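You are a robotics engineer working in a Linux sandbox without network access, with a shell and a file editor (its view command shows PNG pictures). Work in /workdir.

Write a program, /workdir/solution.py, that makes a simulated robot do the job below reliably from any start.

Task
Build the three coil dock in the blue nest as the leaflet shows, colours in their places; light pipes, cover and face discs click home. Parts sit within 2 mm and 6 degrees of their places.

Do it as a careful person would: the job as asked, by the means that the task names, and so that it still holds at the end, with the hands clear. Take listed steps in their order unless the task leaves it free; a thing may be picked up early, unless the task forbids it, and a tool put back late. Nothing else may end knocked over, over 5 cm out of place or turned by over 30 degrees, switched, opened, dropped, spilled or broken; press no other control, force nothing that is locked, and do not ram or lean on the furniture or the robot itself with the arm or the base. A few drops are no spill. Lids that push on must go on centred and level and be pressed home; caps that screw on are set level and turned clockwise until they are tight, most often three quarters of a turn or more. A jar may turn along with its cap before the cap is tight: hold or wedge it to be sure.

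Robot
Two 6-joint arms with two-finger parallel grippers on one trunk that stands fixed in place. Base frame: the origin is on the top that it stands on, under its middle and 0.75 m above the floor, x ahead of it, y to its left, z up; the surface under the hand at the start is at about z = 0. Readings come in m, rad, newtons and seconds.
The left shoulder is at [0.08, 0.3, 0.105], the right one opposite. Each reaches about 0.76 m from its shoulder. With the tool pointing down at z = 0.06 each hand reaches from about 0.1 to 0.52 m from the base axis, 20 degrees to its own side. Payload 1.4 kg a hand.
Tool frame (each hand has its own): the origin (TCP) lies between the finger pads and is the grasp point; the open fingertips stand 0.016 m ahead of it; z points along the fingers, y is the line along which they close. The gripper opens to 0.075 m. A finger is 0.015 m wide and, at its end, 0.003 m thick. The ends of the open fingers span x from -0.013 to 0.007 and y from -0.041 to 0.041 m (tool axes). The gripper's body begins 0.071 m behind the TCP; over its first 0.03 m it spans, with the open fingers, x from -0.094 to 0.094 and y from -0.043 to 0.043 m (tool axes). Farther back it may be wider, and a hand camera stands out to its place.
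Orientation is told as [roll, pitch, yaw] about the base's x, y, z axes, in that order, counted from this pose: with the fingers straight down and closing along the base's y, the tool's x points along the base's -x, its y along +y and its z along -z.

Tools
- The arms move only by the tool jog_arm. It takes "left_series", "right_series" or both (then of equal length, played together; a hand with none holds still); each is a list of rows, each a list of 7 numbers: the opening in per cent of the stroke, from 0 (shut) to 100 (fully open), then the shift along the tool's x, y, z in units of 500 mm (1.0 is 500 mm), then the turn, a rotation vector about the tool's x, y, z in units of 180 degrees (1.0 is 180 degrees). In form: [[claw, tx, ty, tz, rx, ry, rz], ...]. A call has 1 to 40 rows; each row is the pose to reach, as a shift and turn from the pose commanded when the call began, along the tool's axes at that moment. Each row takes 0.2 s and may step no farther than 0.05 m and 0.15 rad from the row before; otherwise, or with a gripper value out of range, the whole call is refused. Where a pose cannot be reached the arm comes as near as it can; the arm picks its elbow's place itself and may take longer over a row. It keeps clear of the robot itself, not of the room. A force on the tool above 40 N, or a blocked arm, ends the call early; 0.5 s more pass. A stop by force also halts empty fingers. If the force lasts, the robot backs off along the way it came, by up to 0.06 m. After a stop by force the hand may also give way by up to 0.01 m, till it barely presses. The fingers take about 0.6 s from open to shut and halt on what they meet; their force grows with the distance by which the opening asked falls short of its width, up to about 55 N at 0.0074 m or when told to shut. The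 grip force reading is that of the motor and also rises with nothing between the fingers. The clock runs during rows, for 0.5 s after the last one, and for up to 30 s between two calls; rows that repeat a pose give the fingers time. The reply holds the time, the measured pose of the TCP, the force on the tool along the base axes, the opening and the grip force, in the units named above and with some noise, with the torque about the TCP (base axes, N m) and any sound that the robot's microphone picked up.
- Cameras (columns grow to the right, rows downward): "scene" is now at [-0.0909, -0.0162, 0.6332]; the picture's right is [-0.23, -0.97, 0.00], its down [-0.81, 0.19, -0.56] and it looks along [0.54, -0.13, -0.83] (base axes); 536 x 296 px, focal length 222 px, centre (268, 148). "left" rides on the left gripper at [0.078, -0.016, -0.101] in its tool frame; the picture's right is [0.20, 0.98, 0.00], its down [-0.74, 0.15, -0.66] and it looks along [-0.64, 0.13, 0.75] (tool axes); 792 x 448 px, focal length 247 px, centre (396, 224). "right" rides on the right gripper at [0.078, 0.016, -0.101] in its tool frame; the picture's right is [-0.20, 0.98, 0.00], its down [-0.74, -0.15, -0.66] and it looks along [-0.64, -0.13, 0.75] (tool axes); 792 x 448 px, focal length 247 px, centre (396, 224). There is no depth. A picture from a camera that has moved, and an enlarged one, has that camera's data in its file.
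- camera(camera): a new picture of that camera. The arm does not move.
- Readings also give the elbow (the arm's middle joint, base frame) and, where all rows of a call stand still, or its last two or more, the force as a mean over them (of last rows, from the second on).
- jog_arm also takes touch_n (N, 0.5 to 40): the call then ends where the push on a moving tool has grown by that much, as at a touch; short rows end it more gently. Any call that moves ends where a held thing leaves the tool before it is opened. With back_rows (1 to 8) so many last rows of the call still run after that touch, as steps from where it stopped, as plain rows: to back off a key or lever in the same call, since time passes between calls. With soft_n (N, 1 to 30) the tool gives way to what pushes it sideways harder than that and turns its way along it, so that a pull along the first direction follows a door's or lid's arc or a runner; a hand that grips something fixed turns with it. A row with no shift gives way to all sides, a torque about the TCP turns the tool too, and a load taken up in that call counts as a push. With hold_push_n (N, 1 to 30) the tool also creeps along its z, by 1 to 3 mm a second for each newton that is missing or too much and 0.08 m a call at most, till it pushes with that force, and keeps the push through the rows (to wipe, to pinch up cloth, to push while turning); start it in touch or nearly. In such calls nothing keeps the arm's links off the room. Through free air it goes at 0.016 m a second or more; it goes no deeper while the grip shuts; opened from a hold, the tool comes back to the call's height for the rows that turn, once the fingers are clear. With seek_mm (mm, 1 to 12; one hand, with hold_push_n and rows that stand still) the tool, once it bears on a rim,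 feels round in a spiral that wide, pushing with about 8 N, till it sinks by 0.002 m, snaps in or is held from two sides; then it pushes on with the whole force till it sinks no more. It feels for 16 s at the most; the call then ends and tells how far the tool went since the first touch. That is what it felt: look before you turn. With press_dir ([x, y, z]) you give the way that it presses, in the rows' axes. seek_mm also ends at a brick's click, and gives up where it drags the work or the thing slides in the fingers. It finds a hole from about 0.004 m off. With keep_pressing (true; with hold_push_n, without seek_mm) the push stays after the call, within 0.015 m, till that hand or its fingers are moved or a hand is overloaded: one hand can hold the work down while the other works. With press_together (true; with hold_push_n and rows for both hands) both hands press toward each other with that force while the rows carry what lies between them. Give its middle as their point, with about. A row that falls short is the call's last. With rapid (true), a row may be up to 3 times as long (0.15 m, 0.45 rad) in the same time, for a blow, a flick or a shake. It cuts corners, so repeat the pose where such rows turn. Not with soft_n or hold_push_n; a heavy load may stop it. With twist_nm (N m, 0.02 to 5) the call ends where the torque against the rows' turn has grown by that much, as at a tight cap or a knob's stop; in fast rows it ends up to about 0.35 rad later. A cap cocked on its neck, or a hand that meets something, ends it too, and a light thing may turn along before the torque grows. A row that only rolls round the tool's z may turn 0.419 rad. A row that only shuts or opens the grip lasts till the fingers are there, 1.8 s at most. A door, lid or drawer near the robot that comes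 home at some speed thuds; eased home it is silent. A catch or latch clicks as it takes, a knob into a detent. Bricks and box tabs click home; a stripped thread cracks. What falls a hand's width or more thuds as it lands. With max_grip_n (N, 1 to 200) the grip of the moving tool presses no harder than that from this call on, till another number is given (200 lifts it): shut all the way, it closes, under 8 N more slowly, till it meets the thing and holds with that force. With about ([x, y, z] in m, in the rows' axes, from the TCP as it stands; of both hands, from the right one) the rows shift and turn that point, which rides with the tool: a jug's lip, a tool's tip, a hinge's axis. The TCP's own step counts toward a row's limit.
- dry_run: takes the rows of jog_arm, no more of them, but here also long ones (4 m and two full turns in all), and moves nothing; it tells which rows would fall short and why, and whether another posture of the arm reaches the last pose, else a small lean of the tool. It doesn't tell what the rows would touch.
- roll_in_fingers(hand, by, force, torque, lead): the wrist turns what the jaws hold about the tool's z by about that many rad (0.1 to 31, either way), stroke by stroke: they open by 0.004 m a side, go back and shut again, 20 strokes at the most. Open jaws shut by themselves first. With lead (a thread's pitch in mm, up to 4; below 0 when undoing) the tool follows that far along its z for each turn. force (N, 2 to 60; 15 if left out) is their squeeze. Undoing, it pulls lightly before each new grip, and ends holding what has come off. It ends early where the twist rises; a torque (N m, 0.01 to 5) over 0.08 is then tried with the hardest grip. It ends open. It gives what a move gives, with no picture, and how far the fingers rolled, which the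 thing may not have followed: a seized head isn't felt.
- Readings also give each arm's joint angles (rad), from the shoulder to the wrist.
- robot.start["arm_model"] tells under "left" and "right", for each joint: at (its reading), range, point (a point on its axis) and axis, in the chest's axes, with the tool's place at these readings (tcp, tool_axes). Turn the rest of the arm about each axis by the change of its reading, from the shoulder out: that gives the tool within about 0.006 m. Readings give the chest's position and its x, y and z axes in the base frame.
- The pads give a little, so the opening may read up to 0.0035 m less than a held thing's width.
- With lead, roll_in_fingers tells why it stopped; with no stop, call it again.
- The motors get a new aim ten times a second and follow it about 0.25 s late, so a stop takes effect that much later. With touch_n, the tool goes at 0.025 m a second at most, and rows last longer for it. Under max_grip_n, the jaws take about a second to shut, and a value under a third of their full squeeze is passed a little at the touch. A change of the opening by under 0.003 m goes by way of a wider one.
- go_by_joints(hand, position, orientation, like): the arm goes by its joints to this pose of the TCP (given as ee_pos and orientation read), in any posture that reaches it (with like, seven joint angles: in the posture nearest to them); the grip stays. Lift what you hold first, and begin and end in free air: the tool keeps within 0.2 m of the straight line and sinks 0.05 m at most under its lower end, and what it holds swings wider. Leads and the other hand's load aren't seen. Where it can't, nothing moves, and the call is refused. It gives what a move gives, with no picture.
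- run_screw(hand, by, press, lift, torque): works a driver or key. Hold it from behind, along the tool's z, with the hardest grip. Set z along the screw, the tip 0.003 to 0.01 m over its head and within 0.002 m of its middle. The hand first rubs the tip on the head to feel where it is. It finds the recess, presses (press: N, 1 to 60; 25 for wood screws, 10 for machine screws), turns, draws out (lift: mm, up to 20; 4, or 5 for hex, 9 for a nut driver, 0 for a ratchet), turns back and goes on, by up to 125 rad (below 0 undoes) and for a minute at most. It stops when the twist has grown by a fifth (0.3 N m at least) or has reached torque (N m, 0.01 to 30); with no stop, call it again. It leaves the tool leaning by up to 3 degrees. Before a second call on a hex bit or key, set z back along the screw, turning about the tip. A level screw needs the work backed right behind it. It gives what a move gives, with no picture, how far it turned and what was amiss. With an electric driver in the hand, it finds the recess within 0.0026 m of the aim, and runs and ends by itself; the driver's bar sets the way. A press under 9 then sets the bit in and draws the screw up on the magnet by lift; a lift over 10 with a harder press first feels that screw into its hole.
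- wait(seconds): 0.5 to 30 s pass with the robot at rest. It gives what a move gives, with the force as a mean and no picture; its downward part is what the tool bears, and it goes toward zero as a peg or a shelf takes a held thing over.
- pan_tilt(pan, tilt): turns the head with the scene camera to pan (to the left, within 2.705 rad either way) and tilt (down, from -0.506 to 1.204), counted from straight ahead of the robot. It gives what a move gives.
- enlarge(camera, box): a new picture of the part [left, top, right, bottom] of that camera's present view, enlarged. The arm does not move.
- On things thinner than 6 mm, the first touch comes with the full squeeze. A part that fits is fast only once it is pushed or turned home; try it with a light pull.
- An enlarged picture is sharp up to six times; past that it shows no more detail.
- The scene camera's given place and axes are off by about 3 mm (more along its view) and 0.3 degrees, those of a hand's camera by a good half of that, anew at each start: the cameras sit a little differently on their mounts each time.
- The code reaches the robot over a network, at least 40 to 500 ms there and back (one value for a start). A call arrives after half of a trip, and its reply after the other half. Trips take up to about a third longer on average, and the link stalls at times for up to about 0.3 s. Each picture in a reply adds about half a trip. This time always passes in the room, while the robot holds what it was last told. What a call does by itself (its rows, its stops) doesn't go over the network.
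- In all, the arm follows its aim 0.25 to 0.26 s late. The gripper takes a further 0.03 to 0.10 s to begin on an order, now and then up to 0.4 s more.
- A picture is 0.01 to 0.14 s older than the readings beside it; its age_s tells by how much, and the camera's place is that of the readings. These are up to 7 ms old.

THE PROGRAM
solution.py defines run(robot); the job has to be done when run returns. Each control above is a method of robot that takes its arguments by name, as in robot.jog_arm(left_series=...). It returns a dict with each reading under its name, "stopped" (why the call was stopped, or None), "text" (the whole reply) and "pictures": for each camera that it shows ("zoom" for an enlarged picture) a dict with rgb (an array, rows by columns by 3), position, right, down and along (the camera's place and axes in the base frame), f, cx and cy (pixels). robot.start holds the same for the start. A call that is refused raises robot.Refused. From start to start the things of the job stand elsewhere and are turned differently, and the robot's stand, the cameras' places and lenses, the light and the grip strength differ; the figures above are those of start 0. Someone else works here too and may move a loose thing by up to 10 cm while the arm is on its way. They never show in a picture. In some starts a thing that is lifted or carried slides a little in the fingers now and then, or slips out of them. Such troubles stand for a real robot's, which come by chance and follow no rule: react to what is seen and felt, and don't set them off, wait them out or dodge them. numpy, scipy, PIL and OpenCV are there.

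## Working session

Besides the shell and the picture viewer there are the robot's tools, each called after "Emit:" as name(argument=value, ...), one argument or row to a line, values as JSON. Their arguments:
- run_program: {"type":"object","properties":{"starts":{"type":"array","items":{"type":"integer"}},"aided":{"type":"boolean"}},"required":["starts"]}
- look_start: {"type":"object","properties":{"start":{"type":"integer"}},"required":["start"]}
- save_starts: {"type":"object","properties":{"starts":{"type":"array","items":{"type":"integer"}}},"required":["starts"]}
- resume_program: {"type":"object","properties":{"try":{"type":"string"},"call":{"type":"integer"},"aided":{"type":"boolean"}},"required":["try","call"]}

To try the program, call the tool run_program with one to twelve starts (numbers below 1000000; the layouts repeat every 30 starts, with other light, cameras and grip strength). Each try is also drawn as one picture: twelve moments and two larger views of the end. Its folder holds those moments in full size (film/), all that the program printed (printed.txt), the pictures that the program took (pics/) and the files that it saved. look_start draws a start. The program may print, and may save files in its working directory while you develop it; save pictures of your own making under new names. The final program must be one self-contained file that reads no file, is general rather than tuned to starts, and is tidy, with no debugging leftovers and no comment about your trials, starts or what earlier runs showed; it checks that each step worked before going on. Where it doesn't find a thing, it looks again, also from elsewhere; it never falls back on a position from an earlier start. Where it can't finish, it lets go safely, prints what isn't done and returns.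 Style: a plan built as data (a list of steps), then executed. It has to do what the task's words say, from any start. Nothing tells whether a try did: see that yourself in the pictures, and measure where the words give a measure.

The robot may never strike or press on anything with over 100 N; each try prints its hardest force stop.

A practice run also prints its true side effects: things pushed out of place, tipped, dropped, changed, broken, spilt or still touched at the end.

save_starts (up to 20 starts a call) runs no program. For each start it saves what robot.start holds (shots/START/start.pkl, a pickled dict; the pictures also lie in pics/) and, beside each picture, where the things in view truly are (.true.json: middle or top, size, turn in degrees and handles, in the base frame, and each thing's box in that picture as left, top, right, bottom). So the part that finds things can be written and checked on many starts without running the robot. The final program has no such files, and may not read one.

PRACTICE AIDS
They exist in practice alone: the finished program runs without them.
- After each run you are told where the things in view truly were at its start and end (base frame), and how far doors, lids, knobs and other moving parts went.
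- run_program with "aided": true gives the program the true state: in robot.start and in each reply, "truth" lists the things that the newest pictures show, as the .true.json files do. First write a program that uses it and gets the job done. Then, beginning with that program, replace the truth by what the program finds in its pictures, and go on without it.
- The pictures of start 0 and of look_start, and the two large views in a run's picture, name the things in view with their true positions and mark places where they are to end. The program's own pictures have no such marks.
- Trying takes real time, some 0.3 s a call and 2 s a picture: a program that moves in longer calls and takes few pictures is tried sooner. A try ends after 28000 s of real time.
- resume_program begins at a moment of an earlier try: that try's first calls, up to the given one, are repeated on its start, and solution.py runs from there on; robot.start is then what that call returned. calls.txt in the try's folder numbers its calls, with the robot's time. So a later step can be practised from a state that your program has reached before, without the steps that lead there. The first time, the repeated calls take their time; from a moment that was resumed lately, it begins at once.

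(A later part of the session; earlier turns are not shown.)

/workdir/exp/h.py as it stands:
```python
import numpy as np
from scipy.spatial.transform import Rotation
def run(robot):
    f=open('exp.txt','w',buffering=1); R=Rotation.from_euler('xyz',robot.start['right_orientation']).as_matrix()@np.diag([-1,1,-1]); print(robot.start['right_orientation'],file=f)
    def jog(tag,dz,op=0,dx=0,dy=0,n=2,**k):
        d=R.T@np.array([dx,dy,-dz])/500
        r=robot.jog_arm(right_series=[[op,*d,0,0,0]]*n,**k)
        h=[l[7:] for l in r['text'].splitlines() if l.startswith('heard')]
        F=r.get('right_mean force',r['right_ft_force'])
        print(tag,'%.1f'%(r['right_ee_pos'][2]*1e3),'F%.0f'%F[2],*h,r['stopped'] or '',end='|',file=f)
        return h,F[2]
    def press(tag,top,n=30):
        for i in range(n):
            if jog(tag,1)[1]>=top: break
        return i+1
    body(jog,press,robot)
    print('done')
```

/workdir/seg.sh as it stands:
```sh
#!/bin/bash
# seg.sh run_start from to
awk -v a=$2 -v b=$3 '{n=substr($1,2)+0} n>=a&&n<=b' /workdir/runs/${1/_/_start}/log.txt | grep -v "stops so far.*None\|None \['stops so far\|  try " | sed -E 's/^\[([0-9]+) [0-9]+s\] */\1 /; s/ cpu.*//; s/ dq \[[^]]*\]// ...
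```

```bash
cd /workdir && ./seg.sh 030_182 103 140 130 | grep -v "see#"; ./seg.sh 030_201 484 545 120; ./seg.sh 030_201 612 630 130
```

```text
103 move left n=48 at [291.8 256.4 534.6] err [-2.1 -0.3 -0.7] F [-1. -1. -1.] w 56.6
105 move right n=51 at [266.4 42.8 146.9] err [-1.5 -0.1 -0.4] F [-2. -2. -2.] w 75.0
107 move right n=37 at [ 515.3 -346.7 53.1] err [ 0.1 -0.5 -1.1] F [-1. 0. 1.] w 56.1
109 move right n=7 at [ 512.2 -349.4 35.7] err [-0. -0.3 -1.4] F [ 0. -0. 0.] w 35.9
111 move right n=4 at [ 511.4 -349.7 25.3] err [-0.3 -0.3 -0.3] F [0. 0. 1.] w 35.9
113 grip right 0.0 -> 24.9 N 34.0
114 move right n=9 at [ 513. -351.5 54.1] err [ 0.9 -0.7 0.6] F [ 3. 1. -0.] w 24.9
115 PRINT Trouble: the right arm has no free way.
117 move right n=10 at [ 514.5 -352.1 86. ] err [ 1.5 -0.5 1.5] F [ 2. 1. -0.] w 24.9
117 SETDOWN
118 move right n=10 at [ 479.6 -360.6 43.6] err [-0.5 0.5 -1.9] F [ 2. -0. 1.] w 24.9
120 move right n=10 push 4 at [ 479. -362.1 23.4] err [-1.1 -1. -2.4] F [1. 2. 6.] w 24.9
121 grip right 34.0 -> 34.0 N 0.1
122 move right n=8 at [ 478.3 -361. 45.3] err [ 0.2 -0.5 2.6] F [ 0. -1. -1.] w 34.0
122 TAKE fan [0.479, -0.361, -0.002] tilt 1 to [0.4, -0.04, 0.0] right grip 0 cost 4.1 pitch -0 yaw 90 -> -60
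123 move right n=14 at [ 478.4 -364.7 47.6] err [-0.5 -1. -1.6] F [0. 0. 0.] w 55.7
125 move right n=6 at [ 478.7 -364. 28. ] err [-0.6 0.1 -3.8] F [2. 1. 0.] w 35.8
127 move right n=4 at [ 479.4 -363.9 20.3] err [ 0.1 0.4 -0.1] F [-1. 0. 1.] w 35.8
129 grip right 0.0 -> 25.3 N 31.4
130 move right n=9 at [ 480.9 -364.4 49.4] err [ 0.7 -0.2 1.3] F [ 2. -0. -1.] w 25.3
131 SETDOWN
133 move right n=54 at [398.8 -37.7 41. ] err [-0.1 -0.1 -1.3] F [-1. 0. 0.] w 25.3
135 move right n=10 push 4 at [398. -38. 20.1] err [-0.8 -0.4 -2.3] F [3. 1. 8.] w 25.3
136 grip right 34.0 -> 34.1 N 0.1
137 move right n=8 at [397.1 -37.7 41.3] err [0.5 0.9 1.6] F [ 1. -1. -0.] w 34.1
137 TAKE fan [0.399, -0.04, -0.002] tilt 0 to [0.294, 0.195, 0.024] left grip 0 cost 1.5 pitch 15 yaw -59 -> 0
139 move right n=44 at [ 292.9 -257.6 533. ] err [-1. -1. -2.2] F [0. 0. 1.] w 34.1
484 see#281 right nest OK 0.79 n=556 r(-0.0 0.1 0.0) t(-0.5 0.2 0.1)
484 see#282 right red coil HELD OK 0.94 n=115 r(1.2 0.4 -0.0) t(0.1 -0.0 -0.0)
485 move right n=2 at [296.4 -48.6 56.2] err [-0.4 -0.4 0. ] F [-1. 0. -0.] w 28.1
486 see#283 right nest OK 0.80 n=554 r(-0.0 0.0 -0.0) t(-0.3 0.1 -0.5)
486 see#284 right red coil HELD OK 0.94 n=115 r(0.9 0.3 -0.0) t(0.0 -0.0 -0.0)
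487 move right n=2 at [297.5 -48.5 55.7] err [ 0.7 -0.4 -0.3] F [ 1. 1. -1.] w 28.1
488 see#285 right nest OK 0.81 n=551 r(-0.0 0.1 0.0) t(-0.4 -0.2 -0.1)
488 see#286 right red coil HELD OK 0.94 n=115 r(0.5 0.2 -0.0) t(0.0 -0.1 -0.0)
489 move right n=2 at [296.8 -47.2 57.1] err [-0.1 1. 1.1] F [-1. 0. -0.] w 28.1
490 see#287 right nest OK 0.80 n=544 r(0.0 0.0 -0.0) t(0.2 0.3 -0.0)
490 see#288 right red coil HELD OK 0.94 n=115 r(0.4 0.1 -0.0) t(0.1 -0.2 -0.1)
491 move right n=2 at [297.4 -49.5 55.3] err [ 0.5 -1.3 -0.7] F [-0. 1. -0.] w 28.1
492 move right n=6 at [296.4 -48.6 51.4] err [-0.5 -0.4 2.7] F [-1. -3. 8.] w 28.1
493 move right n=3 at [296.4 -48.3 51.1] err [-0.5 -0.1 2.4] F [-2. -2. 12.] w 28.1
494 see#289 right nest OK 0.78 n=541 r(-0.1 -0.1 0.1) t(-0.3 -1.1 -1.0)
494 see#290 right red coil HELD OK 0.94 n=115 r(0.5 0.2 -0.0) t(-0.1 0.2 0.1)
494 INSERT red coil False clicks 3/3 r(-0.1 -0.1 -0.0) t(-0.5 -0.1 5.3)
495 move right n=3 at [298.2 -47.4 57.8] err [1.2 0.8 0.9] F [-1. -0. -1.] w 28.1
496 see#291 right nest OK 0.79 n=545 r(0.1 0.1 -0.1) t(0.1 1.3 1.2)
496 see#292 right red coil HELD OK 0.94 n=115 r(0.3 0.1 -0.0) t(0.0 -0.1 -0.0)
497 move right n=2 at [296.9 -47.7 56. ] err [-0. 0.5 0.1] F [-0. 1. -2.] w 28.1
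498 see#293 right nest OK 0.79 n=555 r(-0.1 -0.0 0.0) t(0.4 -0.1 -0.1)
498 see#294 right red coil HELD OK 0.94 n=115 r(0.2 0.0 -0.0) t(0.1 -0.1 -0.1)
499 move right n=2 at [296.2 -48.7 55.4] err [-0.7 -0.5 -0.5] F [-1. -0. -2.] w 28.1
500 see#295 right nest OK 0.79 n=554 r(-0.0 0.0 -0.1) t(0.0 0.5 0.1)
500 see#296 right red coil HELD OK 0.94 n=115 r(0.2 0.1 -0.0) t(-0.0 0.0 0.0)
501 move right n=2 at [298.8 -47.3 57.8] err [1.9 0.9 1.9] F [-1. -1. -2.] w 28.1
502 see#297 right nest OK 0.79 n=549 r(-0.1 -0.0 0.1) t(-0.3 -0.7 -0.1)
502 see#298 right red coil HELD OK 0.94 n=115 r(0.3 0.1 -0.0) t(0.1 -0.1 -0.1)
503 move right n=3 at [295. -48.7 55.4] err [-1.9 -0.5 -0.5] F [1. 1. 0.] w 28.1
504 see#299 right nest OK 0.79 n=561 r(-0.0 0.0 -0.0) t(-0.0 0.0 0.2)
504 see#300 right red coil HELD OK 0.94 n=115 r(0.2 0.1 0.0) t(-0.0 0.1 0.1)
505 move right n=2 at [296.9 -48.2 56. ] err [ 0. -0.1 0.1] F [-2. -0. -1.] w 28.1
506 move right n=7 at [295.5 -48. 50.7] err [-1.2 -0.1 2.1] F [-2. -2. 13.] w 28.1
507 move right n=3 at [295.3 -47.8 50.7] err [-1.3 0.2 2.1] F [-2. -1. 11.] w 28.1
508 see#301 right nest OK 0.78 n=546 r(-0.1 -0.2 0.0) t(0.4 -0.4 -1.3)
508 see#302 right red coil HELD OK 0.94 n=115 r(0.2 -0.1 -0.0) t(-0.0 -0.0 -0.0)
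508 INSERT red coil False [-0.3 0.2] clicks 3/3 r(-0.4 -0.2 -0.0) t(1.6 0.3 5.1)
508 PRINT Trouble: the red coil does not go in.
510 move right n=10 at [290.1 -59.8 77.6] err [-0.1 0.4 -0.5] F [ 1. -0. -1.] w 28.1
510 SETDOWN
511 move right n=21 at [187.8 -52.9 35.2] err [-1.3 1.3 -0.6] F [0. 0. 0.] w 28.1
512 see#303 right red coil HELD OK 0.94 n=115 r(0.2 0.1 -0.0) t(0.1 -0.3 -0.2)
513 move right n=11 push 4 at [193.8 -48. 17.4] err [-1.2 -1. -0.7] F [-2. -3. 11.] w 28.1
514 grip right 36.7 -> 37.3 N 0.0
515 move right n=8 at [189.4 -55.7 37.3] err [-0.4 1.4 0.4] F [ 0. -0. -0.] w 37.5
515 TAKE red coil [0.199, -0.041, 0.006] tilt 0 to [0.3, -0.04, 0.037] right grip 0 cost 1.8 pitch 8 yaw 60 -> 16
516 move right n=22 at [196.1 -45. 48.4] err [-0.5 -0. -0.3] F [ 0. -1. 1.] w 58.9
517 see#304 right red coil OK 0.92 n=129 r(1.1 0.2 -0.0) t(-1.1 0.7 -4.9)
518 move right n=7 at [194.9 -46.7 28.1] err [-1.4 -0.6 -1.1] F [-0. -0. -1.] w 38.7
519 see#305 right red coil OK 0.92 n=129 r(-0.4 0.0 -0.0) t(0.1 -0.8 -1.2)
520 move right n=4 at [197.1 -45.9 18.2] err [ 0.7 0.2 -0. ] F [-0. -1. 0.] w 38.7
521 see#306 right red coil OK 0.92 n=129 r(-0.3 -0.1 -0.0) t(0.0 -0.7 -1.1)
522 grip right 0.0 -> 28.0 N 15.6
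523 move right n=9 at [198. -46.5 44.4] err [ 0.2 0.2 -0.3] F [-0. -0. -1.] w 28.0
524 see#307 right red coil HELD OK 0.93 n=114 r(0.2 -0.2 -0.0) t(0.5 -0.4 -0.2)
525 move right n=20 at [295.8 -42.1 68.9] err [ 0.4 -0.5 -1.3] F [0. 0. 1.] w 28.0
526 see#308 right nest OK 0.83 n=996 r(-0.1 0.1 0.1) t(-1.1 0.3 0.0)
526 see#309 right red coil HELD OK 0.93 n=114 r(-0.2 -0.1 -0.0) t(0.0 -0.3 -0.3)
527 move right n=5 at [295. -42.2 58.8] err [-0.4 -0.6 -1.5] F [0. 1. 1.] w 28.0
528 see#310 right nest OK 0.81 n=903 r(-0.1 -0.0 0.0) t(-0.3 0.1 0.0)
528 see#311 right red coil HELD OK 0.93 n=114 r(-0.2 -0.4 -0.0) t(0.0 -0.3 -0.3)
529 move right n=2 at [294.7 -42.3 58.5] err [-0.6 -0.8 -0.9] F [-1. -2. -1.] w 28.0
530 see#312 right nest OK 0.82 n=905 r(-0.1 -0.1 0.1) t(-0.2 -0.3 -0.3)
530 see#313 right red coil HELD OK 0.93 n=114 r(-0.2 -0.2 -0.0) t(0.0 -0.2 -0.2)
531 move right n=2 at [294.9 -41.2 59.2] err [-0.4 0.3 -0.3] F [-3. -1. -0.] w 28.0
532 see#314 right nest OK 0.83 n=941 r(-0.1 -0.0 0.0) t(0.0 0.0 0.2)
532 see#315 right red coil HELD OK 0.94 n=114 r(-0.2 -0.3 -0.0) t(0.1 -0.2 -0.3)
533 move right n=6 at [296. -42.3 50.4] err [ 0.7 -0.8 -1.9] F [-2. -1. -0.] w 28.0
534 move right n=3 at [295.2 -40.6 54.9] err [0. 0.9 2.6] F [-0. 0. -1.] w 28.0
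535 see#316 right nest OK 0.83 n=907 r(-0.1 -0.0 0.0) t(0.1 -0.0 -0.1)
535 see#317 right red coil HELD OK 0.93 n=114 r(0.0 -0.1 -0.0) t(0.1 -0.3 -0.3)
535 INSERT red coil False clicks 3/3 r(-0.1 0.2 0.0) t(0.9 0.2 4.6)
536 move right n=4 at [295.7 -41.9 61.4] err [ 0.5 -0.3 0.8] F [ 1. -0. -1.] w 28.0
537 see#318 right nest OK 0.83 n=909 r(-0.1 0.1 -0.1) t(-0.2 0.4 0.4)
537 see#319 right red coil HELD OK 0.93 n=114 r(-0.1 -0.2 -0.0) t(0.1 -0.2 -0.2)
538 move right n=8 at [294.9 -41.8 50.4] err [-0.2 0.2 -2. ] F [-1. -2. 1.] w 28.0
539 move right n=2 at [295.2 -41.8 52.4] err [ 0.1 0.3 -0. ] F [-0. -1. -1.] w 28.0
540 see#320 right nest OK 0.83 n=940 r(-0.1 -0.0 0.0) t(-0.1 -0.2 0.0)
540 see#321 right red coil HELD OK 0.93 n=114 r(-0.2 -0.0 0.0) t(-0.0 0.2 0.3)
540 INSERT red coil True [-0. -0.6] clicks 3/3 r(-0.1 -0.2 -0.0) t(-0.2 -0.2 2.0)
541 grip right 36.7 -> 37.1 N 0.0
542 move right n=8 at [296. -41. 74.3] err [0.6 0.6 0.1] F [-0. 0. -1.] w 37.1
543 see#322 right nest OK 0.84 n=1048 r(-0.1 -0.0 0.1) t(-0.5 -0.1 0.1)
544 see#323 right red coil OK 0.92 0.92 n=122 r(0.1 0.3 0.0) t(-0.2 -0.0 0.5)
544 CHECK red coil r(0.1 0.2 -0.0) t(-0.1 -0.1 0.3)
544 TAKE cover [0.462, 0.469, -0.0] tilt 0 to [0.298, 0.036, 0.013] left grip 0 cost 0.5 pitch 8 yaw 82 -> -89
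612 see#361 right nest OK 0.81 n=167 r(0.1 0.1 0.2) t(-0.9 -1.2 0.6)
613 see#362 right black face disc OK 0.96 n=65 r(0.7 -0.3 0.0) t(0.4 0.0 -0.1)
613 CHECK black face disc r(0.6 -0.3 0.0) t(0.2 0.0 0.1)
613 TAKE grey face disc [0.454, -0.177, 0.0] tilt 0 to [0.298, 0.034, 0.041] right grip 0 cost 1.4 pitch 8 yaw 16 -> 91
614 move right n=28 at [ 451.4 -177.7 52.8] err [1. 0.7 2.8] F [-0. -1. 1.] w 75.1
615 see#363 right grey face disc OK 0.92 n=134 r(0.0 0.6 -0.2) t(3.1 -1.5 -4.4)
616 move right n=8 at [ 451.6 -179.4 32.4] err [ 0.2 -0.7 -0.1] F [-0. -1. 1.] w 63.2
617 see#364 right grey face disc OK 0.92 n=133 r(0.0 0.3 0.1) t(1.1 1.3 -1.4)
618 move right n=5 at [ 451.8 -177.6 22.6] err [0.2 1.1 1.5] F [0. 0. 1.] w 61.7
619 see#365 right grey face disc OK 0.87 n=134 r(0.1 0.2 -0.2) t(1.3 -1.2 -1.1)
620 move right n=2 at [ 451.8 -179.4 21.8] err [ 0. -0.7 0.7] F [ 1. 1. -0.] w 61.7
621 grip right 0.0 -> 4.4 N 0.2
622 grip right 62.0 -> 61.7 N 0.0
622 PRINT Trouble: the fingers did not close on the grey face disc.
624 move right n=10 at [ 455.8 -182.5 56.7] err [ 1.5 -0.2 1.8] F [-1. 0. -0.] w 61.7
624 TAKE grey face disc [0.455, -0.178, -0.001] tilt 0 to [0.298, 0.034, 0.041] right grip 0 cost 1.5 pitch 8 yaw -14 -> 91
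625 move right n=13 at [ 453.3 -178. 48.2] err [ 1.6 -1.2 -1.1] F [-0. 0. 0.] w 74.4
626 see#366 right grey face disc OK 0.42 0.89 n=132 r(0.1 0.1 0.1) t(-4.7 28.4 -2.5)
626 TAKE grey face disc [0.45, -0.15, -0.002] tilt 0 to [0.298, 0.034, 0.041] right grip 0 cost 1.8 pitch 8 yaw 1 -> 91
627 move right n=10 at [ 446.2 -148.3 47.8] err [-0.5 1.9 0.1] F [ 0. -0. 1.] w 74.4
628 see#367 right grey face disc OK 0.90 n=133 r(-0.0 0.0 0.0) t(0.0 0.6 0.2)
629 move right n=6 at [ 447. -150.8 29.2] err [ 0.3 -0.8 -1.5] F [ 0. -0. 0.] w 61.6
630 see#368 right grey face disc OK 0.91 n=133 r(-0.1 0.0 -0.0) t(0.1 -0.5 -0.5)
```

```bash
cd /workdir; ls; cat build.sh; wc -l src/*.py
```

```text
__pycache__
build.sh
dev.py
ed.py
exp
hooks
ov.py
pics
runs
seg.sh
shots
solution.py
src
start0
stats.py
sum.py
tile.py
view
#!/bin/bash
# build.sh [hook ...]  -> solution.py
cd /workdir; cat src/*.py > solution.py; for h in "$@"; do cat hooks/$h.py >> solution.py; done; python -m py_compile solution.py && wc -l solution.py
   109 src/00_head.py
   182 src/10_shape.py
   183 src/20_fit.py
   108 src/22_chart.py
   173 src/25_parts.py
   147 src/27_plan.py
    59 src/30_arm.py
    72 src/40_belief.py
   251 src/50_robot.py
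   309 src/60_room.py
   349 src/70_scene.py
   428 src/80_work.py
  2370 total
```

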